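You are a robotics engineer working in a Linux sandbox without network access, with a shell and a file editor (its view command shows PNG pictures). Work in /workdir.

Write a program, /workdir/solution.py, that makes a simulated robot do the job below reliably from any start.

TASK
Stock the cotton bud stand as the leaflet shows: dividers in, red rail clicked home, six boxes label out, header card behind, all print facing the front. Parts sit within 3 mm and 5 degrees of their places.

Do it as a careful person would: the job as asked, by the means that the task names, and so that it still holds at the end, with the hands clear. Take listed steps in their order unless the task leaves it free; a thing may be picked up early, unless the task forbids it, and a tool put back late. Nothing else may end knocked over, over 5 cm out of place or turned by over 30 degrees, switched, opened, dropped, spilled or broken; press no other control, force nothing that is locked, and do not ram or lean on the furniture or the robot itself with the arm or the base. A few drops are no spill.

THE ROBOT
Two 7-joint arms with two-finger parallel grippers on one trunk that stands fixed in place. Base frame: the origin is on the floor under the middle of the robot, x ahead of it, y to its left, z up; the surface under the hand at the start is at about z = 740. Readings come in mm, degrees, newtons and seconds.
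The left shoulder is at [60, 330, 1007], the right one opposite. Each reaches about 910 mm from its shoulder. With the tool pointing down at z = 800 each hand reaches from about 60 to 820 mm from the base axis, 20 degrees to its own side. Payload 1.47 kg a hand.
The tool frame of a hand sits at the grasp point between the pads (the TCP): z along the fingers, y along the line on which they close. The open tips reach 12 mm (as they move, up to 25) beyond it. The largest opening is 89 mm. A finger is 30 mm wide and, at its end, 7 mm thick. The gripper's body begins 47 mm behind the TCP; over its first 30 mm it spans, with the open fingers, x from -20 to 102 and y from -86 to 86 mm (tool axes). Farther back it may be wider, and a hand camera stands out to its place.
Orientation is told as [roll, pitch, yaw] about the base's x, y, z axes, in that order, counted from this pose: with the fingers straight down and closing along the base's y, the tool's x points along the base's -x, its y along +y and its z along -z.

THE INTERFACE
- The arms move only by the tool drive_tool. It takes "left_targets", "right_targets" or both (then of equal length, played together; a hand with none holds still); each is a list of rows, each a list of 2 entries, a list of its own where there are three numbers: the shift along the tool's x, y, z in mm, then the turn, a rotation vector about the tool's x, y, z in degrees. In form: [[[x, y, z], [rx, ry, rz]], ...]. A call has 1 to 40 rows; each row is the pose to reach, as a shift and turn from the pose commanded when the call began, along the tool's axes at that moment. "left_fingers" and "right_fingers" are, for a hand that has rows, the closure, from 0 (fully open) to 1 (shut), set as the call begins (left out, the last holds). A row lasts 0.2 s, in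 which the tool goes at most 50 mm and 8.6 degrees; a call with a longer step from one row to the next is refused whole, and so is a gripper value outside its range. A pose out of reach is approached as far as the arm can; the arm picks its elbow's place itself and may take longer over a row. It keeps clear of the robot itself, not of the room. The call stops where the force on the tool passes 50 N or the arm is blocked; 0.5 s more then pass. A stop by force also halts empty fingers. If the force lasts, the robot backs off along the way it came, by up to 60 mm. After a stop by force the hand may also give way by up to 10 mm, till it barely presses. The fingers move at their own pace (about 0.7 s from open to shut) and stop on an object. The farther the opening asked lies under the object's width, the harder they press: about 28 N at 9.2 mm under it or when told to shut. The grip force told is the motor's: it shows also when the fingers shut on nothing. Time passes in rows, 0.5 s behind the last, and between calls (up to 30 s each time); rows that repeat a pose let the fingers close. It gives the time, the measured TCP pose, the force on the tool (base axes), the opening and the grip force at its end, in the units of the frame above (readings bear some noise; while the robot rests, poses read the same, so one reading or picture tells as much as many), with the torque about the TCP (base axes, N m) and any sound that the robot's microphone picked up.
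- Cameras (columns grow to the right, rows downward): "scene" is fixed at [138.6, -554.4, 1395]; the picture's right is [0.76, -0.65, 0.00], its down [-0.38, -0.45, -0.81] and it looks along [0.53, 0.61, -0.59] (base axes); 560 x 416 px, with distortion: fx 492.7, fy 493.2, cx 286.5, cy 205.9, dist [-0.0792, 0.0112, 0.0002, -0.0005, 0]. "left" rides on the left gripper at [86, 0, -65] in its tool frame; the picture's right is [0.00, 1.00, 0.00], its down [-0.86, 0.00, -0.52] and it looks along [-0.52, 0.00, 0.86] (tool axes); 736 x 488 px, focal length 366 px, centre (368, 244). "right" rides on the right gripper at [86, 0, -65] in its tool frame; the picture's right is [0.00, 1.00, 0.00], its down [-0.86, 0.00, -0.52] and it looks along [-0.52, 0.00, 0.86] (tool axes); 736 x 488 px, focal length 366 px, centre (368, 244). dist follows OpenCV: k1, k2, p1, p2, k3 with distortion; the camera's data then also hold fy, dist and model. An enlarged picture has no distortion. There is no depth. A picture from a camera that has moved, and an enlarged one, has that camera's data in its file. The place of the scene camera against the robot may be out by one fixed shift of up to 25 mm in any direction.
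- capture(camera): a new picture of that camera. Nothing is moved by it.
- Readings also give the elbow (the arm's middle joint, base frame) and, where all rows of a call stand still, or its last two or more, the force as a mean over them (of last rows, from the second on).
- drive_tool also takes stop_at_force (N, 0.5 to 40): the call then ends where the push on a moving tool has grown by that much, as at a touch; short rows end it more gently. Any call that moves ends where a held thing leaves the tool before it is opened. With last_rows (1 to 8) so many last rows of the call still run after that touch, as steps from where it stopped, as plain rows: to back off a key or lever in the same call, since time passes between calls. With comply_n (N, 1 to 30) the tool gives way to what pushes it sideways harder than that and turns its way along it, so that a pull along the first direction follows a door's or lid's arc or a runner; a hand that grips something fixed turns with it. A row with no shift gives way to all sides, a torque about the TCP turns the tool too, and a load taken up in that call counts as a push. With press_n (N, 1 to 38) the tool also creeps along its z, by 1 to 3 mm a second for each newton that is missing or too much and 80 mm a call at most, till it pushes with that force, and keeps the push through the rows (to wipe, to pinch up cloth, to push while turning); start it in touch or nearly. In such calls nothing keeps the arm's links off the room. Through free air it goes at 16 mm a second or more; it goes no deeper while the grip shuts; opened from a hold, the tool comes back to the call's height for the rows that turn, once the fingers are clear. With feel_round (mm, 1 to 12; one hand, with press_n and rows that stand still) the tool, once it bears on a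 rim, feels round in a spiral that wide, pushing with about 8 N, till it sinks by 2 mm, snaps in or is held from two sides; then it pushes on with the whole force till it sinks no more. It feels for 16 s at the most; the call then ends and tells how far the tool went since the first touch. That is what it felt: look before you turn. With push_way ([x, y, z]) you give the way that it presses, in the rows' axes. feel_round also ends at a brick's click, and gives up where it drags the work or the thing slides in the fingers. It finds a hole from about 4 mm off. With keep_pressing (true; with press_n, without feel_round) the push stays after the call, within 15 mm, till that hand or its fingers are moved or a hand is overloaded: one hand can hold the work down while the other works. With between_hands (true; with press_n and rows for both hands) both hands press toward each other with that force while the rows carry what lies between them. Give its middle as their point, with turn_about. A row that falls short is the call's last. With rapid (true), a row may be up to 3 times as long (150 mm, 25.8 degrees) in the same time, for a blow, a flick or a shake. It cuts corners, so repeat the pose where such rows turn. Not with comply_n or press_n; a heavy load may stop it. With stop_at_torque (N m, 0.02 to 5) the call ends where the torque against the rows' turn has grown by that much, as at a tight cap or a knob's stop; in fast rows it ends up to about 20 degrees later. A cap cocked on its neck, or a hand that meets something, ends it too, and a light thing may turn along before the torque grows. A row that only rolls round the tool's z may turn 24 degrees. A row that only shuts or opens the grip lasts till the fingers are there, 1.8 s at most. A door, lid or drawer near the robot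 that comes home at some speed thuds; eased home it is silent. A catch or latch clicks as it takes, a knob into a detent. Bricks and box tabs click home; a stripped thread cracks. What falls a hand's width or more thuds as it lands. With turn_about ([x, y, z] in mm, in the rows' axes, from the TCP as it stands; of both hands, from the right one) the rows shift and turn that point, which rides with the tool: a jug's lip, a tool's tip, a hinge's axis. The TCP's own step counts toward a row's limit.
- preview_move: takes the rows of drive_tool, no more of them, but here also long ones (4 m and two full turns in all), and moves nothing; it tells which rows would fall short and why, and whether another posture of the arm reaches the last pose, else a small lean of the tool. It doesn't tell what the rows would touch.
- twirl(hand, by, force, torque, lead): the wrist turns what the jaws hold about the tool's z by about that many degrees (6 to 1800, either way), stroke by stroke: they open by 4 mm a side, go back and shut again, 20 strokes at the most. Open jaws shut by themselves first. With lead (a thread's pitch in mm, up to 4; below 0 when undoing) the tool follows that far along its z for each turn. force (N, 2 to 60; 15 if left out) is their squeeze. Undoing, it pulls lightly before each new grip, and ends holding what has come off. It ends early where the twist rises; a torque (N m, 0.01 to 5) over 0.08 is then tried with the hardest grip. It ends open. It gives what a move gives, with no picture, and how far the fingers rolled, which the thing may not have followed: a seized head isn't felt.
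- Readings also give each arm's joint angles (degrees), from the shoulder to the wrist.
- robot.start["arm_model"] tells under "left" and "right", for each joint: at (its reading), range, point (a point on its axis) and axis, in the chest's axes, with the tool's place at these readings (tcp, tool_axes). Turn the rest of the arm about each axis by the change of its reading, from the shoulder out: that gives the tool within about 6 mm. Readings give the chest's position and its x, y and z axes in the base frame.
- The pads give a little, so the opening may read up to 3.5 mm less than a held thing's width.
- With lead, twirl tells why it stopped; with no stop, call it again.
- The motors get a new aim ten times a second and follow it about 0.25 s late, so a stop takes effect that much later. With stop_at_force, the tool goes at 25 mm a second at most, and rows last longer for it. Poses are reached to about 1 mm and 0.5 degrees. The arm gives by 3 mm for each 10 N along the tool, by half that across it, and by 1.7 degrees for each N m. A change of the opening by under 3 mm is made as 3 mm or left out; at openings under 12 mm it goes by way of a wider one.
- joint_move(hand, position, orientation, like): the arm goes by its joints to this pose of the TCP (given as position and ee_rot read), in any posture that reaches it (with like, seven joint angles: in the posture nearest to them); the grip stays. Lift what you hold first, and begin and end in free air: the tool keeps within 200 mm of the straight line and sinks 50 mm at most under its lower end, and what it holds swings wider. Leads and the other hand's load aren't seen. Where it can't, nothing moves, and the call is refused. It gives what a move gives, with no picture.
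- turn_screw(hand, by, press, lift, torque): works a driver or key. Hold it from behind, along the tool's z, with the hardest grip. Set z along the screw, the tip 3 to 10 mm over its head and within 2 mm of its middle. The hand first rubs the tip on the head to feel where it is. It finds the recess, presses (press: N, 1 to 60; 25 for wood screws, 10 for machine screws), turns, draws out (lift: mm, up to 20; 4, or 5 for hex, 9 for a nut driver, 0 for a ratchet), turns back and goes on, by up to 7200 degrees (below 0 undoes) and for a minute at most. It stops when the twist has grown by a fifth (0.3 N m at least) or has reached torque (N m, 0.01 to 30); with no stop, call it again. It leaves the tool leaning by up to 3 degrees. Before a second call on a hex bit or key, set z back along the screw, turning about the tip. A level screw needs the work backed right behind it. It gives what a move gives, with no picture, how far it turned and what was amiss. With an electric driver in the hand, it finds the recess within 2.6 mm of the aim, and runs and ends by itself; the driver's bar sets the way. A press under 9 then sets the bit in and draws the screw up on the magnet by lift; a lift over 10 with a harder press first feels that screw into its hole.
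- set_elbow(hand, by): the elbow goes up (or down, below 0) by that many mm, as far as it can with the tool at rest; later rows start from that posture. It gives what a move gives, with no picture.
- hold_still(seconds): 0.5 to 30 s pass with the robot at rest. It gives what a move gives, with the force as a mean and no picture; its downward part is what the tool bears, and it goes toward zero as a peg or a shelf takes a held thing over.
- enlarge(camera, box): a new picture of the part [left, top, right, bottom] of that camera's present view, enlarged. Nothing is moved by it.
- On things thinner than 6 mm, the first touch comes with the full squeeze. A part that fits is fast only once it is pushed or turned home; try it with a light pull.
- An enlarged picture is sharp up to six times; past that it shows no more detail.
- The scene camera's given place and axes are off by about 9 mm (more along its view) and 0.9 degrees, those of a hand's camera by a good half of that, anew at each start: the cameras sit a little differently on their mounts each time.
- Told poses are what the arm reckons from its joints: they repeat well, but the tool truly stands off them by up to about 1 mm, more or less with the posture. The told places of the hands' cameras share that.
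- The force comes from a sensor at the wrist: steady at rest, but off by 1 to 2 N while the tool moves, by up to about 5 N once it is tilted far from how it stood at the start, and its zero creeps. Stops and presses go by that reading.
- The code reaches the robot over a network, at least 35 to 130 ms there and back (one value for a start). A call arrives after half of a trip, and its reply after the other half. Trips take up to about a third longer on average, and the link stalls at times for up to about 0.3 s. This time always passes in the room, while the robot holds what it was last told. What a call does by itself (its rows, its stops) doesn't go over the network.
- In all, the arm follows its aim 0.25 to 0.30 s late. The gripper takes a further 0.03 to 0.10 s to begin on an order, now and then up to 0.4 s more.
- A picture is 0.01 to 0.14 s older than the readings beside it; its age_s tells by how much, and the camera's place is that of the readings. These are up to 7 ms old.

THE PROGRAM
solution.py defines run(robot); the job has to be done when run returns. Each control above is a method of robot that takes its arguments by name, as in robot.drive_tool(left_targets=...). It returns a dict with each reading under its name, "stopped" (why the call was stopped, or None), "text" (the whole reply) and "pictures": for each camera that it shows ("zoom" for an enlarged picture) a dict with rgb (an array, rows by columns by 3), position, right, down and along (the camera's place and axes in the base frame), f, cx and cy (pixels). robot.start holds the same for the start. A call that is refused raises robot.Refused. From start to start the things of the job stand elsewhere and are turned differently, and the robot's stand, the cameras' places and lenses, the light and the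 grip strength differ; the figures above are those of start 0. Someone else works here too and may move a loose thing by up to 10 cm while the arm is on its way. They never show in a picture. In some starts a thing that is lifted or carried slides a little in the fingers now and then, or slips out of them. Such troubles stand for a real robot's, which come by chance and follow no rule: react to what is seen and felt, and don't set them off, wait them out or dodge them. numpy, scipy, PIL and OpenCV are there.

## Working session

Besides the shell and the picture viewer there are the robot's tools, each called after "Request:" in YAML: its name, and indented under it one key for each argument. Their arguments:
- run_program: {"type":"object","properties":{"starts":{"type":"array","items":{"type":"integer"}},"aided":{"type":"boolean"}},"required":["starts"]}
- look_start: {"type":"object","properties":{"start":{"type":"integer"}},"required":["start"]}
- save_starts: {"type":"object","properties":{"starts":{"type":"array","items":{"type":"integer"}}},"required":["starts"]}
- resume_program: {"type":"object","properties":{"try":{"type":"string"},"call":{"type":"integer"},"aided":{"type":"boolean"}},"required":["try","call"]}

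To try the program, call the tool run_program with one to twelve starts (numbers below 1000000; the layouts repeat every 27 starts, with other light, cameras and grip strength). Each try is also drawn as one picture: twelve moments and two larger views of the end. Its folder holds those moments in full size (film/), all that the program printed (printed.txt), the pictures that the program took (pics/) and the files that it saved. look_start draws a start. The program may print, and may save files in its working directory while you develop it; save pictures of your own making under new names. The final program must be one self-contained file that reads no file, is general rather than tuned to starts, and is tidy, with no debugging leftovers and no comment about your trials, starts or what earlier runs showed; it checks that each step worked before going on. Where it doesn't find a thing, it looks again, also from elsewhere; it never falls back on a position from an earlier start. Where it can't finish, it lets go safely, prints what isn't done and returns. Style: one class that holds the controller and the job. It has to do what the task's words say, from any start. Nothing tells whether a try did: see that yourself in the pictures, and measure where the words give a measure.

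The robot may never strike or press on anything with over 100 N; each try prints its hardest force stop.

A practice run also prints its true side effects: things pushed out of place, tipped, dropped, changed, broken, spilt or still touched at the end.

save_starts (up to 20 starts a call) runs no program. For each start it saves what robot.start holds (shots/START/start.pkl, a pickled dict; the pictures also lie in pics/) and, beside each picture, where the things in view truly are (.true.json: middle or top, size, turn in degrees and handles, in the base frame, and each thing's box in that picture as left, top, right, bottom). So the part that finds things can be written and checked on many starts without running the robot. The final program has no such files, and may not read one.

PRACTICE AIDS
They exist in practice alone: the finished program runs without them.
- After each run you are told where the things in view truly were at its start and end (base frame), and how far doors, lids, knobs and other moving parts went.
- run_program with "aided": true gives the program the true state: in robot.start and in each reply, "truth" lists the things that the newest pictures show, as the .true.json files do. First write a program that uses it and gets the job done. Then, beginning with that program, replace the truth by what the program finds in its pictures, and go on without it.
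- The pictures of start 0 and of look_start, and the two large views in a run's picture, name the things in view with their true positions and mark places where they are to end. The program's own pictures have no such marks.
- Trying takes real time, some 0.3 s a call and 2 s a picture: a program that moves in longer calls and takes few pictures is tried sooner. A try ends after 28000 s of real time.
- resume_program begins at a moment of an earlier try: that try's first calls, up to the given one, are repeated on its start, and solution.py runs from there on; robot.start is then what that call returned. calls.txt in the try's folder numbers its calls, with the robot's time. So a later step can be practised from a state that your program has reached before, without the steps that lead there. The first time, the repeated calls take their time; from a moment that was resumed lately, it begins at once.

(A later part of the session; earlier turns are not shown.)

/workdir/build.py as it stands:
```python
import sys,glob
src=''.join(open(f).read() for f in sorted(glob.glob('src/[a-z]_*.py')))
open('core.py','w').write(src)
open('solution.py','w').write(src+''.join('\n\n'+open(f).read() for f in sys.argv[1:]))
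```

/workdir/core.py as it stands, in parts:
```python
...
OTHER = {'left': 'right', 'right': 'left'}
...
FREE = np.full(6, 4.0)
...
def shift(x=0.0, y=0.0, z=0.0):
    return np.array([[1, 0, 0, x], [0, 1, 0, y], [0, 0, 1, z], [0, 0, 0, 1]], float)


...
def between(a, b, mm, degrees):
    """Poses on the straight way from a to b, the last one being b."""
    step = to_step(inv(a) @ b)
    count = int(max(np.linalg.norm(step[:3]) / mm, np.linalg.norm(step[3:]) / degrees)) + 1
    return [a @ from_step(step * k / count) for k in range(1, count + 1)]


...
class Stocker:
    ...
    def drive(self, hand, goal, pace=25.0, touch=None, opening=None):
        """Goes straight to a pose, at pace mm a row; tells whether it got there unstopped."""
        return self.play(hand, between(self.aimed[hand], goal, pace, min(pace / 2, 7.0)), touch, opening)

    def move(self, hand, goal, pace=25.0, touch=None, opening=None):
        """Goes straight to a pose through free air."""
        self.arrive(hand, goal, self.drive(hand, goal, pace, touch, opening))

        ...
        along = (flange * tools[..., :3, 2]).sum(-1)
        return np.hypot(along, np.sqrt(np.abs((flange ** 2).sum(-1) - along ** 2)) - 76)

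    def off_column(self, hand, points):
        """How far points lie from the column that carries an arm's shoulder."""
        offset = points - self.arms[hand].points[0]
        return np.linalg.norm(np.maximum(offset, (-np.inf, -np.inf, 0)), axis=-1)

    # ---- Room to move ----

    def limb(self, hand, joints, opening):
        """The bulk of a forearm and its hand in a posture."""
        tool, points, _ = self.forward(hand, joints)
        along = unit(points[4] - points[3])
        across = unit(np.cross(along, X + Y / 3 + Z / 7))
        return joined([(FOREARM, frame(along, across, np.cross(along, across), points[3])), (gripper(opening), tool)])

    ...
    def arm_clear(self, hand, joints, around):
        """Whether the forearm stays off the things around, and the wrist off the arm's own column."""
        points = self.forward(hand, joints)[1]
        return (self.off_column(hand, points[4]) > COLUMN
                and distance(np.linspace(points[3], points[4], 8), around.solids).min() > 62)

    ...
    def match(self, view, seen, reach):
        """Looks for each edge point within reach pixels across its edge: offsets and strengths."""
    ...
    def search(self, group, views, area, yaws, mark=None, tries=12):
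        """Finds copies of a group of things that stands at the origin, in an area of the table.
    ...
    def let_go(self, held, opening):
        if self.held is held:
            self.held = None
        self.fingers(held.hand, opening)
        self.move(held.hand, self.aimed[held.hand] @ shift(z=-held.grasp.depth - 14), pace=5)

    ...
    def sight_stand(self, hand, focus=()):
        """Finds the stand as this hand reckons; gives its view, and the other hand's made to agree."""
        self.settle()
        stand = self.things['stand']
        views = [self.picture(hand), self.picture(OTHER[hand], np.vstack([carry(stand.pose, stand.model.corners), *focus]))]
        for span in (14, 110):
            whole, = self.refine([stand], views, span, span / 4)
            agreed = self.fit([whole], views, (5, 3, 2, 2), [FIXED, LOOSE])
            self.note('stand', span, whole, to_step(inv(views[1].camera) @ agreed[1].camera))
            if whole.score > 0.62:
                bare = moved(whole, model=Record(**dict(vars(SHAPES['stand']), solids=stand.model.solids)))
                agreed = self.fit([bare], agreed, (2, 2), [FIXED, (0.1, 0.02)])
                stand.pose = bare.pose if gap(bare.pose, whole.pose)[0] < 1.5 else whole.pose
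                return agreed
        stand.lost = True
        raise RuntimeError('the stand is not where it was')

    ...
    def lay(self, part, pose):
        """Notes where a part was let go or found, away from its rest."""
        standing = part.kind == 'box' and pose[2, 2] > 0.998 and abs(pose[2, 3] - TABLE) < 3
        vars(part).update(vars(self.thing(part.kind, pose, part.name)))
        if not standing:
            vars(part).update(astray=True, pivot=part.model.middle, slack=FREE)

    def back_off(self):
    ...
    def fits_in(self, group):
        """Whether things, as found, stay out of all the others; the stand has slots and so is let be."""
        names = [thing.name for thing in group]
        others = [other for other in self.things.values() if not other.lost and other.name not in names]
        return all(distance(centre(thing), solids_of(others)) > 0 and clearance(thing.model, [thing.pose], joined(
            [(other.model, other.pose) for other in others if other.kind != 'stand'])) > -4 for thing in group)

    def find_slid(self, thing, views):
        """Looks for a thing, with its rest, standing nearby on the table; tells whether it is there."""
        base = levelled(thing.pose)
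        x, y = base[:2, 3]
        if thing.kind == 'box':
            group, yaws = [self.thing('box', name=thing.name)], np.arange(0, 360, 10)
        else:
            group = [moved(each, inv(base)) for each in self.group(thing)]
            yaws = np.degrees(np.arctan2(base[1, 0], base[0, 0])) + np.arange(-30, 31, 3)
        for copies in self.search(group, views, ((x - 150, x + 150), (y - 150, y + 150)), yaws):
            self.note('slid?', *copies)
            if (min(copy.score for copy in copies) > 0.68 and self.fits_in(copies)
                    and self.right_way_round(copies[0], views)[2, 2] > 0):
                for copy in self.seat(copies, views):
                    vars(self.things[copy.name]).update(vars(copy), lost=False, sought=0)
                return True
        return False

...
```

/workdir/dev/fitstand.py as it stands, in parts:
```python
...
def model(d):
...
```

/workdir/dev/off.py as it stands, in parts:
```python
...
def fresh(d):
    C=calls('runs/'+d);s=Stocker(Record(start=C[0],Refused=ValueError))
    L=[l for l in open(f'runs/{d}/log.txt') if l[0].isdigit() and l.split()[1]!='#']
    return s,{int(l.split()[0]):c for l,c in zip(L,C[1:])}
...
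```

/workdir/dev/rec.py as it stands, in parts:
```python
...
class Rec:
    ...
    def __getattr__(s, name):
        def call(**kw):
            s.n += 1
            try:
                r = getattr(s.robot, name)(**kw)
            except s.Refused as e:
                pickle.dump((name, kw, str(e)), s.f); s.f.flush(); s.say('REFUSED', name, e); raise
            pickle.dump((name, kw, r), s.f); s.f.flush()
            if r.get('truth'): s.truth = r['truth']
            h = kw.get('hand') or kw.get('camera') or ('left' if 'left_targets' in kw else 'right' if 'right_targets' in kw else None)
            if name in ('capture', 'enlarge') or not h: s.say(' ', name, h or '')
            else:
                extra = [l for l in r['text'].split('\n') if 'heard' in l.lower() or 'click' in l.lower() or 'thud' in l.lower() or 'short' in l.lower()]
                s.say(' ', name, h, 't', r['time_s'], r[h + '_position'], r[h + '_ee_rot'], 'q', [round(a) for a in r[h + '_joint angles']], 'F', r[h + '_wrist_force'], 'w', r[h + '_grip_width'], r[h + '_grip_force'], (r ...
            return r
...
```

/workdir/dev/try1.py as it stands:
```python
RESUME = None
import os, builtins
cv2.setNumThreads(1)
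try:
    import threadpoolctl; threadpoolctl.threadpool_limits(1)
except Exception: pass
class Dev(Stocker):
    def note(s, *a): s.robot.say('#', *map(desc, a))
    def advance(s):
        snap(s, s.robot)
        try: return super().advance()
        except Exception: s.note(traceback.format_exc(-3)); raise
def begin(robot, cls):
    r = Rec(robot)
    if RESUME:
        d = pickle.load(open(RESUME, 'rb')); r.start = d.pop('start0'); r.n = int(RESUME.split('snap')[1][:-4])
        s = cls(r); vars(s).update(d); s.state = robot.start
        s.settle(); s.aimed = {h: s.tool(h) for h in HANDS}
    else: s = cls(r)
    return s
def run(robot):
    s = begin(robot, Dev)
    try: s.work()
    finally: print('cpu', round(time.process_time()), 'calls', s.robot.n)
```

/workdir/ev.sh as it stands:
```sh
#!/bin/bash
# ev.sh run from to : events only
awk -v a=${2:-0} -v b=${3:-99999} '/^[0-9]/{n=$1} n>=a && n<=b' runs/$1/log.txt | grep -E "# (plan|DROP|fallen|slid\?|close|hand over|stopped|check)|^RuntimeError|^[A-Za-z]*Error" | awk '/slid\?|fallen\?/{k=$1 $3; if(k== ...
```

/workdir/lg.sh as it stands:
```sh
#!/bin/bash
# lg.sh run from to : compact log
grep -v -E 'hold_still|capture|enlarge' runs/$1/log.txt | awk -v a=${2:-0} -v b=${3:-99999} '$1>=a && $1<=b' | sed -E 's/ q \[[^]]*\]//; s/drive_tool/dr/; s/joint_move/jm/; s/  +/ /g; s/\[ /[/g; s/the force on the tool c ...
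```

View /workdir/runs/036_start36/film.png

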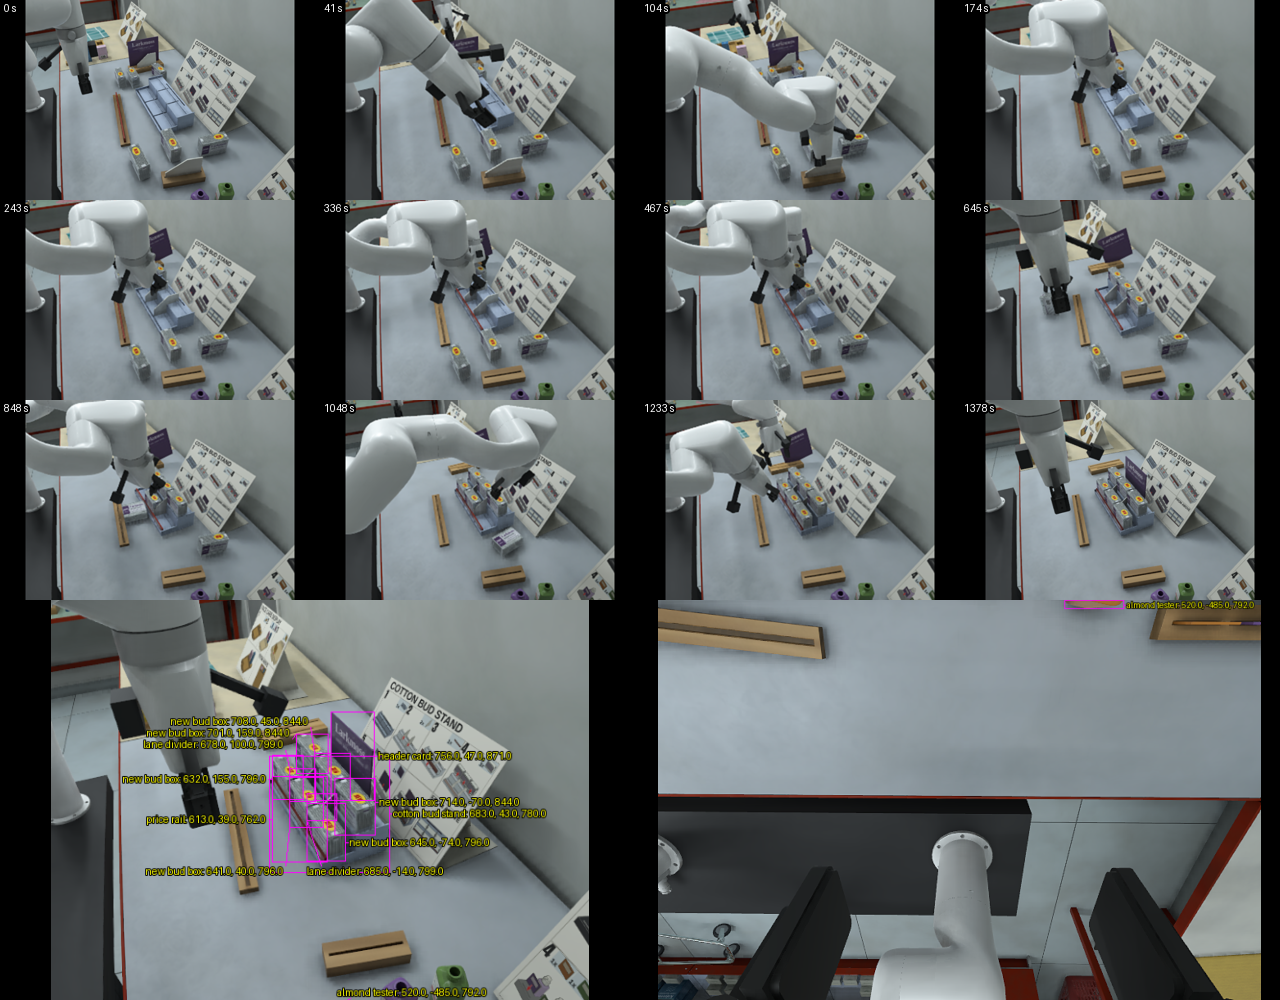

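```bash
cd /workdir && W=190 ./lg.sh 036_start36 601 690 | grep "# stand\|# meas"; echo; for d in runs/03[56]_start*; do grep "# stand" $d/log.txt | grep -o "s=[0-9.]*" | cut -c3- | sort -n | head -3 | tr '\n' ' '; echo -n "| "; done; echo; ./ev.sh 036_start39 | grep -B4 -A3 '!! the \(way\|right\)'; ./ev.sh 036_start54 | grep -B4 -A3 '!! the \(way\|right\)';  ./ev.sh 036_start35 | grep -B4 -A3 '!! the box 3 is not to'
```

```text
618 # stand 14 [stand [683.5 43.8 739.8] [0.2 -0. -86.8] s=0.72 n=1856] [0.77 -0.19 -1.23 0. 0.02 0.17]
618 # measured [stand [683.5 44. 739.9] [0.2 -0. -86.9] s=0.97 n=2966] [box 4 [648.3 -73.9 861.7] [10.9 -0.1 -86.8] s=0.88 n=331] [-0.27 0.53 0.59 0.67 -0.31 -0.08]
631 # stand 14 [stand [683.3 43.5 739.7] [0.3 -0. -86.7] s=0.61 n=1581] [-0.12 -0.47 -0.94 0.01 0.01 0.08]
631 # stand 110 [stand [683.3 43.5 739.7] [0.3 -0. -86.7] s=0.61 n=1581] [-0.12 -0.47 -0.94 0.01 0.01 0.08]

0.74 0.77 0.79 | 0.77 0.78 0.79 | 0.75 0.79 0.84 | 0.66 0.74 0.79 | 0.80 0.80 0.81 | 0.71 0.75 0.78 | 0.75 0.75 0.78 | 0.72 0.79 0.81 | 0.73 0.77 0.79 | 0.70 0.75 0.76 | 0.86 0.87 0.87 | 0.77 0.77 0.81 | 0.73 0.74 0.78 | 0.72 0.75 0.76 | 0.76 0.80 0.82 | 0.72 0.76 0.78 | 0.78 0.80 0.81 | 0.61 0.61 0.68 | 0.78 0.78 0.81 | 0.75 0.77 0.78 | 0.70 0.75 0.75 | 0.75 0.78 0.78 | 
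81 # plan card left 1.1 42 4 [0. 0. 172.61 180. 0. 0. ]
89 # close look [card [604.7 564.9 745.8] [0.5 0.1 1.3] s=0.82 n=55] [card rest [605.4 544.3 740.3] [0.1 0. 1.4] s=0.90 n=53] [left divider [603.8 524
101 # plan left divider left 3.04 34 4 [-28.85 0. 64.08 173.87 0. 46.59]
107 # close look [left divider [608.7 523. 745.9] [0. 0. 1.3] s=0.93 n=100] [card rest [606.8 542.8 740.4] [0. 0. 1.3] s=0.88 n=38] [card [714.1 565.3
!! the way to the left divider is not free
109 # plan left divider left 3.35 34 4 [-33.19 0. 61. 0. 150. 0. ]
116 # close look [left divider [608.9 522.6 745.9] [0.1 -0. 1.3] s=0.92 n=82] [card rest [607.5 542.4 740.3] [0. -0.1 1.2] s=0.93 n=69] [card [711.7 5
136 # stopped 1.39 [-0.53 0.42 1.25 -0. 0.24 0.15]
--
340 # slid? [box 5 [635.4 -106. 740.4] [-0.2 -0. -89.7] s=0.88 n=1427]
340 # plan box 5 right 4.13 18 43 [1.56 0. 81.14 0. -172. 0. ]
344 # close look [box 5 [635.5 -105.9 741. ] [-0.3 0.1 -89.7] s=0.91 n=145]
362 # stopped 1.65 [-0.18 0.95 4.69 8.26 -0.13 -0.06]
!! the right hand did not get through
393 # check [box 5 [598.5 152.4 759.3] [0.1 -0.1 -96. ] s=0.92 n=1114] [-0.05 -1.06 1.31 -0.21 -0.14 0.02] 9.0
393 # plan box 6 right 6.27 15 43 [10.64 0. 83.18 0. -150. 0. ]
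400 # close look [box 6 [508.5 -118.7 741.6] [0.1 -0. 76. ] s=0.88 n=120]
285 # slid? [box 2 [599.1 -169.7 739.7] [0. -0. 9.8] s=0.34 n=888]
285 # fallen? [box 2 [593.7 -104. 792.5] [71.2 89.9 -56.9] s=0.74 n=1068]
285 # plan box 2 right 7.93 42 43 [-17.71 0. 59.75 173.87 0. 46.59]
292 # close look [box 2 [590.4 -105.8 795.6] [-174.5 87.7 58.1] s=0.76 n=120]
!! the way to the box 2 is not free
294 # plan box 2 right 3.6 42 43 [-12.22 0. 62.83 0. 135. 0. ]
300 # close look [box 2 [593.9 -104.1 792.7] [143.8 89.9 15.3] s=0.67 n=141]
310 # plan box 2 right 1.08 42 43 [8.92 0. 57.44 180. 0. 0. ]
441 # DROP [box 3 [661.3 -97.6 895.9] [0.2 -0.1 -83.3] s=0.91 n=738] 18 24
!! the box 3 slipped out of the fingers
467 # slid? [box 3 [772. 49. 740.] [-0. -0. -83.6] s=0.71 n=26]
467 # fallen? [box 3 [687. -234.2 827.8] [1.4 -69.9 129.2] s=0.43 n=790]
!! the box 3 is not to be found
491 # slid? [box 3 [763.5 38.9 740. ] [0. -0. 96.6] s=0.72 n=38]
491 # fallen? [box 3 [727.9 -234.3 830.1] [179.1 19.8 130.1] s=0.84 n=679]
491 # plan box 3 right 8.57 42 43 [7.97 0. 16.14 46.59 -0. 173.87]
```

```bash
cd /workdir && grep -E "^36[0-6] " runs/036_start39/log.txt | cut -c1-330; grep -A8 "^36[3-5] .*Traceback" runs/036_start39/log.txt | grep File
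```

```text
360   drive_tool right t 656.0 [587.7, 151.3, 842.9] [8.6, 7.8, -94.7] q [42, 48, 0, 71, -2, 50, -41] F [0.7, -0.3, 0.1] w 42.8 16.6  
361   drive_tool right t 657.0 [587.4, 151.1, 842.5] [8.8, 8.0, -94.8] q [42, 48, 0, 71, -2, 49, -41] F [2.2, 0.2, 1.6] w 42.8 16.9  
362   drive_tool right t 658.1 [587.9, 151.5, 842.3] [8.7, 7.8, -94.8] q [42, 48, 0, 71, -2, 50, -41] F [0.8, 0.0, 5.2] w 42.8 16.7  
362 # stopped 1.65 [-0.18  0.95  4.69  8.26 -0.13 -0.06]
363   drive_tool right t 660.0 [587.9, 151.6, 842.4] [8.8, 7.8, -94.8] q [42, 48, 0, 71, -2, 50, -41] F [-0.4, 0.0, 0.6] w 65.2 0.1  
364   drive_tool right t 662.0 [581.6, 146.6, 868.1] [8.4, 8.0, -94.9] q [42, 44, 1, 73, -2, 52, -41] F [-0.8, 0.1, -0.3] w 65.2 0.0  
364 # Traceback (most recent call last):
365   hold_still 
366   drive_tool right t 667.0 [581.5, 147.8, 928.4] [8.4, 8.1, -94.9] q [42, 42, 1, 67, -2, 60, -41] F [-0.2, 0.1, -0.2] w 65.2 0.2  
  File "solution.py", line 1443, in let_go
  File "solution.py", line 472, in move
  File "solution.py", line 477, in arrive
```

```bash
cd /workdir && python - <<'E'
from dev.off import *
s,K=fresh('036_start39')
for n in (360,361,362,363,364):
    k=K[n];print(n,np.array(k[1]['right_targets'][-1]).round(1).tolist(),len(k[1]['right_targets']),k[2]['stopped'],'|',k[2]['text'][:200].replace('\n',' '))
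E
```

```text
360 [[0.0, -1.9, -0.3], [0.0, 0.0, 0.0]] 4 None | time_s: 656.0 left_position: [494.8, 398.3, 1075.4] left_ee_rot: [-21.8, -22.2, -30.2] left_wrist_force: [0.5, 1.0, 0.3] left_ft_torque: [-0.11, 0.08, -0.05] left_grip_width: 88.8 left_grip_force: 0.0
361 [[-0.3, -0.3, 2.0], [0.0, 0.0, 0.0]] 2 None | time_s: 657.0 left_position: [494.9, 398.3, 1075.4] left_ee_rot: [-21.8, -22.2, -30.2] left_wrist_force: [0.6, 0.8, 0.3] left_ft_torque: [-0.08, 0.09, -0.06] left_grip_width: 88.8 left_grip_force: 0.1
362 [[-0.6, -0.6, 3.9], [0.0, 0.0, 0.0]] 3 None | time_s: 658.1 left_position: [494.7, 398.3, 1075.4] left_ee_rot: [-21.8, -22.2, -30.2] left_wrist_force: [0.5, 1.0, 0.3] left_ft_torque: [-0.11, 0.08, -0.05] left_grip_width: 88.8 left_grip_force: 0.1
363 [[0.0, 0.0, 0.0], [0.0, 0.0, 0.0]] 3 None | time_s: 660.0 left_position: [494.8, 398.3, 1075.4] left_ee_rot: [-21.8, -22.2, -30.2] left_wrist_force: [0.5, 0.9, 0.2] left_mean force: [0.5, 0.91, 0.22] left_ft_torque: [-0.1, 0.08, -0.05] left_gri
364 [[0.0, 0.0, -32.0], [0.0, 0.0, 0.0]] 7 None | time_s: 662.0 left_position: [494.8, 398.3, 1075.4] left_ee_rot: [-21.8, -22.2, -30.2] left_wrist_force: [0.5, 0.8, 0.2] left_ft_torque: [-0.09, 0.08, -0.05] left_grip_width: 88.8 left_grip_force: 0.1
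```

```bash
cd /workdir && export OMP_NUM_THREADS=1 OPENBLAS_NUM_THREADS=1; cat > t6.py <<'E'
from dev.sub import *
between('b','    def off_column(','    # ---- Room','''    def off_column(self, hand, points):
        """How far points lie from the column under an arm's shoulder, and from the other arm's upright part."""
        own, other = (points - self.arms[each].points[0] for each in (hand, OTHER[hand]))
        return np.minimum(np.linalg.norm(np.maximum(own, (-np.inf, -np.inf, 0)), axis=-1),
                          np.linalg.norm(other[..., :2], axis=-1) - 25)

''')
sub('b',"and the wrist off the arm's own column","and the wrist off the columns")
sub('g',"""            vars(part).update(astray=True, pivot=part.model.middle, slack=FREE)
""","""            steep = np.abs(pose[2, :3])
            vars(part).update(astray=True, pivot=part.model.middle, slack=np.r_[4 - 3.5 * steep, 0.15 + 3.85 * steep])
""")
sub('f',"if whole.score > 0.62:","if whole.score > 0.56:")
sub('g',"if (min(copy.score for copy in copies) > 0.68 and self.fits_in(copies)","if (all(copy.score > 0.68 and copy.count > 80 for copy in copies) and self.fits_in(copies)")
sub('f',"self.move(held.hand, self.aimed[held.hand] @ shift(z=-held.grasp.depth - 14), pace=5)","self.drive(held.hand, self.aimed[held.hand] @ shift(z=-held.grasp.depth - 14), pace=5)")
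E
python t6.py; python build.py dev/rec.py dev/try1.py; cat runs/02[9]*/printed.txt runs/03[0-5]*/printed.txt | grep -c cpu; for f in runs/029*/printed.txt runs/03[0245]*/printed.txt; do grep -q drops $f || grep -H "slipped" $f; done | sed 's/.printed.txt:Setback://' | cut -c6-50
```

```text
49
034_start63 the box 5 slipped out of the fing
035_start28 the box 6 slipped out of the fing
035_start28 the box 4 slipped out of the fing
035_start54 the box 3 slipped out of the fing
```

Request:
run_program:
  starts: [40,41,42,43,44,45,46,47,49,50,51,52]
  aided: true

```text
start 40: the program ran to its end; ended at 1035 s after 587 calls; force stops 0; side effects: none; picture: runs/037_start40/film.png
truly, at the start (base frame, mm): cotton bud stand middle [681.0, 16.0, 780.0], turned -90.0 degrees; lane divider middle [576.0, 372.0, 798.0], turned -10.0 degrees; lane divider middle [591.0, -419.0, 798.0], turned 18.0 degrees; header card middle [583.0, 412.0, 841.0], turned -10.0 degrees; new bud box middle [410.0, 158.0, 778.0], turned -75.0 degrees; new bud box middle [601.0, 262.0, 778.0], turned 98.0 degrees; new bud box middle [754.0, 303.0, 778.0], turned -109.0 degrees; new bud box middle [438.0, -286.0, 778.0], turned 9.0 degrees; new bud box middle [608.0, -270.0, 778.0], turned -101.0 degrees; new bud box middle [763.0, -283.0, 778.0], turned -111.0 degrees; price rail middle [516.0, -31.0, 761.0], turned -86.0 degrees; rail rest middle [516.0, -31.0, 747.0], turned -86.0 degrees; divider rest middle [591.0, -419.0, 755.0], turned 18.0 degrees
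truly, at the end (base frame, mm): cotton bud stand middle [677.0, 15.0, 780.0], turned -88.0 degrees; lane divider middle [674.0, 72.0, 799.0], turned 2.0 degrees; lane divider middle [678.0, -42.0, 799.0], turned 2.0 degrees; header card middle [747.0, 16.0, 871.0], turned -88.0 degrees; new bud box middle [701.0, 17.0, 844.0], turned -89.0 degrees; new bud box middle [629.0, 130.0, 796.0], turned -88.0 degrees; new bud box middle [699.0, 131.0, 844.0], turned -89.0 degrees; new bud box middle [634.0, 14.0, 796.0], turned -89.0 degrees; new bud box middle [635.0, -101.0, 796.0], turned -88.0 degrees; new bud box middle [706.0, -99.0, 844.0], turned -88.0 degrees; price rail middle [607.0, 13.0, 762.0], turned -88.0 degrees; almond tester middle [520.0, -535.0, 792.0], turned -10.0 degrees; card rest middle [580.0, 390.0, 755.0], turned -10.0 degrees
Setback: the box 5 slipped out of the fingers.
Setback: the right hand did not get through.
Setback: the box 5 is not where it was.
Setback: the box 5 is not to be found.
Setback: the box 5 is not to be found.
Setback: the box 6 is not where it was.
The stand is stocked.
cpu 146 calls 587

start 41: the program ran to its end; ended at 831 s after 462 calls; force stops 0; side effects: none; picture: runs/037_start41/film.png
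truly, at the start (base frame, mm): cotton bud stand middle [704.0, 151.0, 780.0], turned -92.0 degrees; lane divider middle [703.0, 558.0, 798.0], turned 26.0 degrees; lane divider middle [717.0, -213.0, 798.0], turned 0.0 degrees; header card middle [685.0, 594.0, 841.0], turned 26.0 degrees; new bud box middle [519.0, 434.0, 778.0], turned -71.0 degrees; new bud box middle [629.0, 416.0, 778.0], turned 118.0 degrees; new bud box middle [715.0, 403.0, 778.0], turned -93.0 degrees; new bud box middle [580.0, -143.0, 778.0], turned 62.0 degrees; new bud box middle [668.0, -118.0, 778.0], turned -93.0 degrees; new bud box middle [830.0, -119.0, 778.0], turned -47.0 degrees; price rail middle [510.0, 142.0, 761.0], turned -82.0 degrees; almond ticket middle [530.0, -535.0, 771.0], turned -90.0 degrees; price card middle [340.0, 830.0, 776.0], turned -180.0 degrees; wild fig ticket middle [530.0, -610.0, 771.0], turned -90.0 degrees; large wash carton middle [450.0, 828.0, 807.0], turned -96.0 degrees; ticket rest middle [530.0, -610.0, 751.0], turned -90.0 degrees
truly, at the end (base frame, mm): cotton bud stand middle [688.0, 148.0, 780.0], turned -86.0 degrees; lane divider middle [683.0, 205.0, 798.0], turned 4.0 degrees; lane divider middle [690.0, 91.0, 799.0], turned 4.0 degrees; header card middle [758.0, 152.0, 871.0], turned -86.0 degrees; new bud box middle [713.0, 150.0, 844.0], turned -86.0 degrees; new bud box middle [706.0, 265.0, 844.0], turned -86.0 degrees; new bud box middle [721.0, 36.0, 844.0], turned -86.0 degrees; new bud box middle [643.0, 145.0, 796.0], turned -86.0 degrees; new bud box middle [637.0, 258.0, 796.0], turned -88.0 degrees; new bud box middle [653.0, 31.0, 796.0], turned -86.0 degrees; price rail middle [618.0, 143.0, 762.0], turned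 -86.0 degrees; almond tester middle [570.0, -385.0, 792.0], turned -10.0 degrees
Setback: the box 6 slipped out of the fingers.
The stand is stocked.
cpu 106 calls 462

start 42: the program ran to its end; ended at 851 s after 485 calls; force stops 0; side effects: none; picture: runs/037_start42/film.png
truly, at the start (base frame, mm): cotton bud stand middle [739.0, -6.0, 780.0], turned -94.0 degrees; lane divider middle [674.0, 416.0, 798.0], turned -19.0 degrees; lane divider middle [696.0, -410.0, 798.0], turned -5.0 degrees; header card middle [687.0, 455.0, 841.0], turned -19.0 degrees; new bud box middle [447.0, 241.0, 778.0], turned -88.0 degrees; new bud box middle [581.0, 288.0, 778.0], turned 84.0 degrees; new bud box middle [687.0, 275.0, 778.0], turned -123.0 degrees; new bud box middle [538.0, -301.0, 778.0], turned 105.0 degrees; new bud box middle [646.0, -306.0, 778.0], turned -94.0 degrees; new bud box middle [741.0, -288.0, 778.0], turned -78.0 degrees; price rail middle [535.0, 13.0, 761.0], turned -81.0 degrees; rail rest middle [535.0, 13.0, 747.0], turned -81.0 degrees
truly, at the end (base frame, mm): cotton bud stand middle [703.0, -13.0, 780.0], turned -81.0 degrees; lane divider middle [693.0, 44.0, 798.0], turned 8.0 degrees; lane divider middle [709.0, -70.0, 799.0], turned 9.0 degrees; header card middle [772.0, -3.0, 871.0], turned -81.0 degrees; new bud box middle [728.0, -9.0, 844.0], turned -81.0 degrees; new bud box middle [658.0, -20.0, 796.0], turned -81.0 degrees; new bud box middle [710.0, 105.0, 844.0], turned -81.0 degrees; new bud box middle [640.0, 94.0, 796.0], turned -81.0 degrees; new bud box middle [743.0, -123.0, 844.0], turned -81.0 degrees; new bud box middle [677.0, -133.0, 796.0], turned -81.0 degrees; price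 rail middle [633.0, -24.0, 762.0], turned -81.0 degrees
Setback: the box 5 is not where it was.
The stand is stocked.
cpu 112 calls 485

start 43: the program ran to its end; ended at 813 s after 432 calls; force stops 0; side effects: none; picture: runs/037_start43/film.png
truly, at the start (base frame, mm): cotton bud stand middle [643.0, 100.0, 780.0], turned -90.0 degrees; lane divider middle [543.0, 482.0, 798.0], turned -3.0 degrees; lane divider middle [709.0, -327.0, 798.0], turned 11.0 degrees; header card middle [546.0, 522.0, 841.0], turned -3.0 degrees; new bud box middle [495.0, 381.0, 778.0], turned -78.0 degrees; new bud box middle [593.0, 378.0, 778.0], turned 85.0 degrees; new bud box middle [775.0, 380.0, 778.0], turned -138.0 degrees; new bud box middle [466.0, -148.0, 778.0], turned 77.0 degrees; new bud box middle [563.0, -202.0, 778.0], turned -104.0 degrees; new bud box middle [694.0, -184.0, 778.0], turned -55.0 degrees; price rail middle [457.0, 106.0, 761.0], turned -102.0 degrees; card rest middle [545.0, 502.0, 755.0], turned -3.0 degrees; rail rest middle [457.0, 106.0, 747.0], turned -102.0 degrees; almond tester middle [520.0, -435.0, 792.0], turned -10.0 degrees; wild fig tester middle [605.0, -425.0, 792.0], turned -78.0 degrees; divider rest middle [709.0, -327.0, 755.0], turned 11.0 degrees
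truly, at the end (base frame, mm): cotton bud stand middle [642.0, 100.0, 780.0], turned -90.0 degrees; lane divider middle [641.0, 157.0, 799.0], turned 0.0 degrees; lane divider middle [641.0, 43.0, 798.0], turned 0.0 degrees; header card middle [712.0, 100.0, 871.0], turned -90.0 degrees; new bud box middle [668.0, 100.0, 844.0], turned -90.0 degrees; new bud box middle [667.0, 215.0, 844.0], turned -90.0 degrees; new bud box middle [598.0, 214.0, 796.0], turned -90.0 degrees; new bud box middle [598.0, -14.0, 796.0], turned -90.0 degrees; new bud box middle [667.0, -14.0, 844.0], turned -90.0 degrees; new bud box middle [597.0, 100.0, 796.0], turned -90.0 degrees; price rail middle [572.0, 100.0, 762.0], turned -90.0 degrees; almond tester middle [520.0, -435.0, 792.0], turned -10.0 degrees; wild fig tester middle [605.0, -425.0, 792.0], turned -78.0 degrees
Setback: not all boxes are to be seen.
The stand is stocked.
cpu 133 calls 432

start 44: the program ran to its end; ended at 879 s after 464 calls; force stops 0; side effects: none; picture: runs/037_start44/film.png
truly, at the start (base frame, mm): cotton bud stand middle [660.0, -8.0, 780.0], turned -89.0 degrees; lane divider middle [638.0, 414.0, 798.0], turned -29.0 degrees; lane divider middle [591.0, -385.0, 798.0], turned -2.0 degrees; header card middle [657.0, 449.0, 841.0], turned -29.0 degrees; new bud box middle [519.0, 272.0, 778.0], turned -105.0 degrees; new bud box middle [635.0, 264.0, 778.0], turned 96.0 degrees; new bud box middle [742.0, 248.0, 778.0], turned -96.0 degrees; new bud box middle [512.0, -245.0, 778.0], turned 113.0 degrees; new bud box middle [625.0, -265.0, 778.0], turned -90.0 degrees; new bud box middle [751.0, -311.0, 778.0], turned 36.0 degrees; price rail middle [455.0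, 19.0, 761.0], turned -67.0 degrees; large wash carton middle [400.0, 678.0, 807.0], turned -96.0 degrees; small cream carton middle [500.0, 680.0, 785.0], turned -177.0 degrees; bamboo tray middle [393.0, 848.0, 755.0], turned -90.0 degrees; rail rest middle [455.0, 19.0, 747.0], turned -67.0 degrees; card rest middle [647.0, 431.0, 755.0], turned -29.0 degrees
truly, at the end (base frame, mm): cotton bud stand middle [660.0, -8.0, 780.0], turned -89.0 degrees; lane divider middle [658.0, 49.0, 799.0], turned 1.0 degrees; lane divider middle [659.0, -65.0, 799.0], turned 0.0 degrees; header card middle [729.0, -8.0, 871.0], turned -89.0 degrees; new bud box middle [685.0, 107.0, 844.0], turned -89.0 degrees; new bud box middle [617.0, -8.0, 796.0], turned -90.0 degrees; new bud box middle [614.0, 106.0, 796.0], turned -89.0 degrees; new bud box middle [687.0, -123.0, 844.0], turned -90.0 degrees; new bud box middle [686.0, -7.0, 844.0], turned -90.0 degrees; new bud box middle [616.0, -123.0, 796.0], turned -89.0 degrees; price rail middle [590.0, -9.0, 762.0], turned -90.0 degrees; almond tester middle [520.0, -535.0, 792.0], turned -10.0 degrees
Setback: the box 5 is not where it was.
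Setback: the card does not sit in its place.
The stand is stocked.
cpu 142 calls 464

start 45: the program ran to its end; ended at 661 s after 362 calls; force stops 0; side effects: none; picture: runs/037_start45/film.png
truly, at the start (base frame, mm): cotton bud stand middle [672.0, 44.0, 780.0], turned -89.0 degrees; lane divider middle [687.0, 461.0, 798.0], turned 11.0 degrees; lane divider middle [716.0, -351.0, 798.0], turned -20.0 degrees; header card middle [679.0, 500.0, 841.0], turned 11.0 degrees; new bud box middle [470.0, 319.0, 778.0], turned -103.0 degrees; new bud box middle [562.0, 306.0, 778.0], turned 100.0 degrees; new bud box middle [813.0, 284.0, 778.0], turned -90.0 degrees; new bud box middle [456.0, -219.0, 778.0], turned 99.0 degrees; new bud box middle [587.0, -232.0, 778.0], turned -89.0 degrees; new bud box middle [711.0, -213.0, 778.0], turned -84.0 degrees; price rail middle [516.0, 39.0, 761.0], turned -99.0 degrees; rail rest middle [516.0, 39.0, 747.0], turned -99.0 degrees; almond tester middle [520.0, -485.0, 792.0], turned -10.0 degrees; divider rest middle [716.0, -351.0, 755.0], turned -20.0 degrees; wild fig tester middle [605.0, -475.0, 792.0], turned -78.0 degrees
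truly, at the end (base frame, mm): cotton bud stand middle [672.0, 44.0, 780.0], turned -89.0 degrees; lane divider middle [669.0, 101.0, 799.0], turned 1.0 degrees; lane divider middle [670.0, -13.0, 799.0], turned 1.0 degrees; header card middle [761.0, 517.0, 863.0], turned 11.0 degrees; new bud box middle [696.0, 44.0, 844.0], turned -89.0 degrees; new bud box middle [695.0, 160.0, 844.0], turned -89.0 degrees; new bud box middle [904.0, 282.0, 761.0], turned -88.0 degrees; new bud box middle [629.0, 44.0, 796.0], turned -89.0 degrees; new bud box middle [698.0, -70.0, 844.0], turned -89.0 degrees; new bud box middle [625.0, 159.0, 796.0], turned -89.0 degrees; price rail middle [601.0, 43.0, 762.0], turned -89.0 degrees; almond tester middle [520.0, -485.0, 792.0], turned -10.0 degrees
Setback: the box 4 slipped out of the fingers.
Setback: no box can be brought to its place.
Setback: no box can be brought to its place.
Setback: no box can be brought to its place.
Setback: no box can be brought to its place.
Setback: no box can be brought to its place.
Setback: no box can be brought to its place.
Setback: no box can be brought to its place.
Not done: box, card
cpu 107 calls 362

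start 46: the program ran to its end; ended at 854 s after 475 calls; force stops 0; side effects: none; picture: runs/037_start46/film.png
truly, at the start (base frame, mm): cotton bud stand middle [753.0, 84.0, 780.0], turned -88.0 degrees; lane divider middle [694.0, 503.0, 798.0], turned 13.0 degrees; lane divider middle [583.0, -308.0, 798.0], turned 7.0 degrees; header card middle [685.0, 542.0, 841.0], turned 13.0 degrees; new bud box middle [560.0, 391.0, 778.0], turned -88.0 degrees; new bud box middle [641.0, 381.0, 778.0], turned 100.0 degrees; new bud box middle [725.0, 370.0, 778.0], turned -90.0 degrees; new bud box middle [453.0, -109.0, 778.0], turned 92.0 degrees; new bud box middle [641.0, -182.0, 778.0], turned -77.0 degrees; new bud box middle [757.0, -176.0, 778.0], turned -80.0 degrees; price rail middle [569.0, 95.0, 761.0], turned -74.0 degrees; rail rest middle [569.0, 95.0, 747.0], turned -74.0 degrees; divider rest middle [583.0, -308.0, 755.0], turned 7.0 degrees; almond tester middle [570.0, -435.0, 792.0], turned -10.0 degrees; card rest middle [689.0, 522.0, 755.0], turned 13.0 degrees; wild fig tester middle [655.0, -425.0, 792.0], turned -78.0 degrees
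truly, at the end (base frame, mm): cotton bud stand middle [725.0, 77.0, 780.0], turned -78.0 degrees; lane divider middle [712.0, 133.0, 799.0], turned 12.0 degrees; lane divider middle [734.0, 20.0, 799.0], turned 13.0 degrees; header card middle [793.0, 93.0, 871.0], turned -78.0 degrees; new bud box middle [725.0, 194.0, 844.0], turned -78.0 degrees; new bud box middle [774.0, -29.0, 844.0], turned -78.0 degrees; new bud box middle [749.0, 83.0, 844.0], turned -77.0 degrees; new bud box middle [656.0, 179.0, 796.0], turned -77.0 degrees; new bud box middle [681.0, 67.0, 796.0], turned -78.0 degrees; new bud box middle [707.0, -44.0, 796.0], turned -78.0 degrees; price rail middle [657.0, 62.0, 762.0], turned -78.0 degrees; almond tester middle [570.0, -435.0, 792.0], turned -10.0 degrees; divider rest middle [583.0, -308.0, 755.0], turned 7.0 degrees
Setback: the left divider is not where it was.
The stand is stocked.
cpu 106 calls 475

start 47: the program ran to its end; ended at 721 s after 404 calls; force stops 0; side effects: none; picture: runs/037_start47/film.png
truly, at the start (base frame, mm): cotton bud stand middle [697.0, -3.0, 780.0], turned -84.0 degrees; lane divider middle [685.0, 402.0, 798.0], turned 15.0 degrees; lane divider middle [603.0, -400.0, 798.0], turned 4.0 degrees; header card middle [675.0, 441.0, 841.0], turned 15.0 degrees; new bud box middle [477.0, 271.0, 778.0], turned -99.0 degrees; new bud box middle [616.0, 278.0, 778.0], turned 108.0 degrees; new bud box middle [756.0, 275.0, 778.0], turned -109.0 degrees; new bud box middle [522.0, -250.0, 778.0], turned 80.0 degrees; new bud box middle [615.0, -285.0, 778.0], turned -97.0 degrees; new bud box middle [706.0, -289.0, 778.0], turned -69.0 degrees; price rail middle [457.0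, 19.0, 761.0], turned -90.0 degrees; rail rest middle [457.0, 19.0, 747.0], turned -90.0 degrees; divider rest middle [603.0, -400.0, 755.0], turned 4.0 degrees; almond tester middle [520.0, -535.0, 792.0], turned -10.0 degrees
truly, at the end (base frame, mm): cotton bud stand middle [695.0, -4.0, 780.0], turned -83.0 degrees; lane divider middle [686.0, 54.0, 799.0], turned 7.0 degrees; lane divider middle [700.0, -61.0, 799.0], turned 7.0 degrees; header card middle [766.0, 5.0, 871.0], turned -83.0 degrees; new bud box middle [720.0, -1.0, 844.0], turned -83.0 degrees; new bud box middle [706.0, 113.0, 844.0], turned -83.0 degrees; new bud box middle [666.0, -123.0, 796.0], turned -83.0 degrees; new bud box middle [636.0, 105.0, 796.0], turned -83.0 degrees; new bud box middle [732.0, -115.0, 844.0], turned -83.0 degrees; new bud box middle [650.0, -9.0, 796.0], turned -83.0 degrees; price rail middle [625.0, -12.0, 762.0], turned -83.0 degrees; almond tester middle [520.0, -535.0, 792.0], turned -10.0 degrees
The stand is stocked.
cpu 202 calls 404

start 49: the program ran to its end; ended at 874 s after 494 calls; force stops 0; side effects: none; picture: runs/037_start49/film.png
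truly, at the start (base frame, mm): cotton bud stand middle [689.0, 96.0, 780.0], turned -87.0 degrees; lane divider middle [735.0, 459.0, 798.0], turned 2.0 degrees; lane divider middle [737.0, -276.0, 798.0], turned 6.0 degrees; header card middle [733.0, 499.0, 841.0], turned 2.0 degrees; new bud box middle [433.0, 285.0, 778.0], turned 82.0 degrees; new bud box middle [668.0, 351.0, 778.0], turned 99.0 degrees; new bud box middle [772.0, 360.0, 778.0], turned -91.0 degrees; new bud box middle [557.0, -161.0, 778.0], turned 79.0 degrees; new bud box middle [640.0, -166.0, 778.0], turned -75.0 degrees; new bud box middle [794.0, -160.0, 778.0], turned -63.0 degrees; price rail middle [526.0, 96.0, 761.0], turned -84.0 degrees; rail rest middle [526.0, 96.0, 747.0], turned -84.0 degrees; almond tester middle [570.0, -435.0, 792.0], turned -10.0 degrees; wild fig tester middle [655.0, -425.0, 792.0], turned -78.0 degrees; divider rest middle [737.0, -276.0, 755.0], turned 6.0 degrees
truly, at the end (base frame, mm): cotton bud stand middle [688.0, 96.0, 780.0], turned -86.0 degrees; lane divider middle [683.0, 152.0, 799.0], turned 4.0 degrees; lane divider middle [690.0, 38.0, 799.0], turned 4.0 degrees; header card middle [816.0, 503.0, 863.0], turned 3.0 degrees; new bud box middle [713.0, 97.0, 844.0], turned -86.0 degrees; new bud box middle [706.0, 212.0, 844.0], turned -86.0 degrees; new bud box middle [635.0, 208.0, 796.0], turned -86.0 degrees; new bud box middle [643.0, 93.0, 796.0], turned -86.0 degrees; new bud box middle [719.0, -18.0, 844.0], turned -86.0 degrees; new bud box middle [888.0, -104.0, 763.0], turned -62.0 degrees; price rail middle [618.0, 91.0, 762.0], turned -86.0 degrees; almond tester middle [570.0, -435.0, 792.0], turned -10.0 degrees
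Setback: the box 3 slipped out of the fingers.
Setback: the box 3 is not to be found.
Setback: the box 3 is not to be found.
Setback: the box 3 is not to be found.
Setback: the box 3 is not to be found.
Setback: the box 3 is not to be found.
Setback: the box 3 is not to be found.
Setback: the box 3 is not to be found.
Not done: box, card
cpu 129 calls 494

start 50: the program ran to its end; ended at 727 s after 411 calls; force stops 0; side effects: none; picture: runs/037_start50/film.png
truly, at the start (base frame, mm): cotton bud stand middle [693.0, 108.0, 780.0], turned -92.0 degrees; lane divider middle [768.0, 508.0, 798.0], turned 6.0 degrees; lane divider middle [732.0, -296.0, 798.0], turned -13.0 degrees; header card middle [764.0, 549.0, 841.0], turned 6.0 degrees; new bud box middle [534.0, 370.0, 778.0], turned -69.0 degrees; new bud box middle [624.0, 389.0, 778.0], turned 83.0 degrees; new bud box middle [707.0, 380.0, 778.0], turned -80.0 degrees; new bud box middle [544.0, -191.0, 778.0], turned 56.0 degrees; new bud box middle [658.0, -167.0, 778.0], turned 80.0 degrees; new bud box middle [760.0, -179.0, 778.0], turned -93.0 degrees; price rail middle [518.0, 91.0, 761.0], turned -84.0 degrees; price card middle [340.0, 780.0, 776.0], turned -180.0 degrees; large wash carton middle [450.0, 778.0, 807.0], turned -96.0 degrees; price card rest middle [340.0, 780.0, 751.0], turned -180.0 degrees; small cream carton middle [550.0, 780.0, 785.0], turned -177.0 degrees; rail rest middle [518.0, 91.0, 747.0], turned -84.0 degrees
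truly, at the end (base frame, mm): cotton bud stand middle [682.0, 106.0, 780.0], turned -88.0 degrees; lane divider middle [679.0, 163.0, 799.0], turned 2.0 degrees; lane divider middle [683.0, 48.0, 799.0], turned 2.0 degrees; header card middle [756.0, 109.0, 871.0], turned -88.0 degrees; new bud box middle [708.0, 107.0, 844.0], turned -88.0 degrees; new bud box middle [639.0, 104.0, 796.0], turned -88.0 degrees; new bud box middle [703.0, 222.0, 844.0], turned -88.0 degrees; new bud box middle [642.0, -11.0, 796.0], turned -88.0 degrees; new bud box middle [633.0, 218.0, 796.0], turned -88.0 degrees; new bud box middle [712.0, -8.0, 844.0], turned -87.0 degrees; price rail middle [612.0, 103.0, 762.0], turned -88.0 degrees; almond tester middle [570.0, -435.0, 792.0], turned -10.0 degrees
Setback: the left hand did not get through.
The stand is stocked.
cpu 104 calls 411

start 51: the program ran to its end; ended at 759 s after 403 calls; force stops 0; side effects: none; picture: runs/037_start51/film.png
truly, at the start (base frame, mm): cotton bud stand middle [639.0, -57.0, 780.0], turned -87.0 degrees; lane divider middle [643.0, 358.0, 798.0], turned 20.0 degrees; lane divider middle [582.0, -449.0, 798.0], turned 30.0 degrees; header card middle [629.0, 396.0, 841.0], turned 20.0 degrees; new bud box middle [548.0, 234.0, 778.0], turned -94.0 degrees; new bud box middle [624.0, 209.0, 778.0], turned 82.0 degrees; new bud box middle [796.0, 170.0, 778.0], turned -69.0 degrees; new bud box middle [445.0, -301.0, 778.0], turned 72.0 degrees; new bud box middle [578.0, -318.0, 778.0], turned -92.0 degrees; new bud box middle [698.0, -306.0, 778.0], turned -88.0 degrees; price rail middle [484.0, -41.0, 761.0], turned -95.0 degrees; rail rest middle [484.0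, -41.0, 747.0], turned -95.0 degrees; divider rest middle [582.0, -449.0, 755.0], turned 30.0 degrees
truly, at the end (base frame, mm): cotton bud stand middle [639.0, -57.0, 780.0], turned -87.0 degrees; lane divider middle [635.0, 0.0, 799.0], turned 3.0 degrees; lane divider middle [640.0, -114.0, 799.0], turned 3.0 degrees; header card middle [710.0, -53.0, 871.0], turned -87.0 degrees; new bud box middle [659.0, 59.0, 844.0], turned -87.0 degrees; new bud box middle [594.0, -59.0, 796.0], turned -87.0 degrees; new bud box middle [599.0, -173.0, 796.0], turned -87.0 degrees; new bud box middle [588.0, 57.0, 796.0], turned -87.0 degrees; new bud box middle [664.0, -55.0, 844.0], turned -87.0 degrees; new bud box middle [669.0, -170.0, 844.0], turned -87.0 degrees; price rail middle [569.0, -60.0, 762.0], turned -87.0 degrees
The stand is stocked.
cpu 125 calls 403

start 52: the program ran to its end; ended at 758 s after 404 calls; force stops 0; side effects: none; picture: runs/037_start52/film.png
truly, at the start (base frame, mm): cotton bud stand middle [624.0, 111.0, 780.0], turned -93.0 degrees; lane divider middle [519.0, 487.0, 798.0], turned -4.0 degrees; lane divider middle [649.0, -315.0, 798.0], turned 18.0 degrees; header card middle [522.0, 528.0, 841.0], turned -4.0 degrees; new bud box middle [533.0, 363.0, 778.0], turned -89.0 degrees; new bud box middle [613.0, 380.0, 778.0], turned 111.0 degrees; new bud box middle [704.0, 364.0, 778.0], turned -102.0 degrees; new bud box middle [521.0, -169.0, 778.0], turned 66.0 degrees; new bud box middle [614.0, -192.0, 778.0], turned -91.0 degrees; new bud box middle [804.0, -139.0, 778.0], turned 177.0 degrees; price rail middle [458.0, 97.0, 761.0], turned -99.0 degrees; rail rest middle [458.0, 97.0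, 747.0], turned -99.0 degrees; almond tester middle [520.0, -435.0, 792.0], turned -10.0 degrees; divider rest middle [649.0, -315.0, 755.0], turned 18.0 degrees; card rest middle [520.0, 507.0, 755.0], turned -4.0 degrees; wild fig tester middle [605.0, -425.0, 792.0], turned -78.0 degrees
truly, at the end (base frame, mm): cotton bud stand middle [624.0, 111.0, 780.0], turned -93.0 degrees; lane divider middle [625.0, 169.0, 799.0], turned -3.0 degrees; lane divider middle [620.0, 55.0, 799.0], turned -3.0 degrees; header card middle [693.0, 108.0, 871.0], turned -93.0 degrees; new bud box middle [654.0, 225.0, 844.0], turned -93.0 degrees; new bud box middle [581.0, 114.0, 796.0], turned -93.0 degrees; new bud box middle [650.0, 111.0, 844.0], turned -93.0 degrees; new bud box middle [574.0, -1.0, 796.0], turned -93.0 degrees; new bud box middle [644.0, -4.0, 844.0], turned -93.0 degrees; new bud box middle [584.0, 228.0, 796.0], turned -93.0 degrees; price rail middle [554.0, 115.0, 762.0], turned -93.0 degrees; almond tester middle [520.0, -435.0, 792.0], turned -10.0 degrees; wild fig tester middle [605.0, -425.0, 792.0], turned -78.0 degrees
The stand is stocked.
cpu 131 calls 404
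```

```bash
cd /workdir && cat > dev/slips.py <<'E'
import glob,re,sys,collections
import numpy as np
P=collections.Counter();S=[]
for f in sorted(glob.glob('runs/03[0-9]_start*/log.txt')+glob.glob('runs/04*/log.txt')):
    L=open(f).read().split('\n');plan=None;drop=False;t0=None;prev=None
    for l in L:
        m=re.search(r'# plan (.*) (left|right) [\d.]+ ([\d.]+) (\d+) ',l)
        if m: plan=(m[1].split()[0] if 'box' in m[1] else m[1],float(m[3]),int(m[4]));P[plan]+=1;drop=False;t0=None
        if '# DROP' in l: drop=True
        m=re.match(r'(\d+) +drive_tool \w+ t ([\d.]+) (\[[^]]*\]).* w ([\d.]+) ([\d.]+)',l)
        if m and plan:
            if t0 is None and float(m[5])>10: t0=(float(m[2]),np.array(eval(m[3])))
            prev=(m[1],float(m[2]),np.array(eval(m[3])))
        if 'slipped out' in l and l.startswith('Runtime') and not drop and t0: S.append((f[5:16],plan,prev[0],round(prev[1]-t0[0],1),(prev[2]-t0[1]).round().tolist()))
for s in S: print(*s)
print(sorted((k[1:],v) for k,v in P.items() if k[0]=='box'))
E
python dev/slips.py
```

```text
031_start21 ('box', 42.0, 43) 270 4.3 [-12.0, 31.0, 97.0]
034_start63 ('box', 18.0, 43) 291 4.0 [-18.0, -38.0, 44.0]
035_start28 ('box', 42.0, 43) 205 3.8 [-0.0, -0.0, 110.0]
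035_start28 ('box', 26.0, 43) 323 4.8 [-42.0, 10.0, 29.0]
035_start54 ('box', 42.0, 43) 221 3.7 [0.0, 0.0, 98.0]
036_start28 ('box', 26.0, 43) 412 4.9 [-78.0, 139.0, 111.0]
036_start28 ('box', 10.0, 76) 450 7.2 [-148.0, 149.0, 58.0]
036_start36 ('box', 18.0, 43) 330 4.0 [-29.0, -61.0, 62.0]
036_start36 ('box', 18.0, 43) 539 5.2 [-112.0, 110.0, 85.0]
037_start40 ('box', 42.0, 43) 209 4.4 [90.0, -49.0, 85.0]
037_start41 ('box', 42.0, 43) 226 3.1 [-1.0, -0.0, 92.0]
037_start45 ('box', 42.0, 43) 331 1.4 [-0.0, -0.0, 13.0]
037_start49 ('box', 42.0, 43) 343 1.3 [0.0, 0.0, 12.0]
[((10.0, 76), 1), ((12.0, 43), 2), ((12.0, 76), 1), ((15.0, 43), 8), ((15.0, 76), 1), ((18.0, 43), 73), ((18.0, 76), 1), ((26.0, 43), 104), ((34.0, 43), 10), ((34.0, 76), 14), ((42.0, 43), 238)]
```

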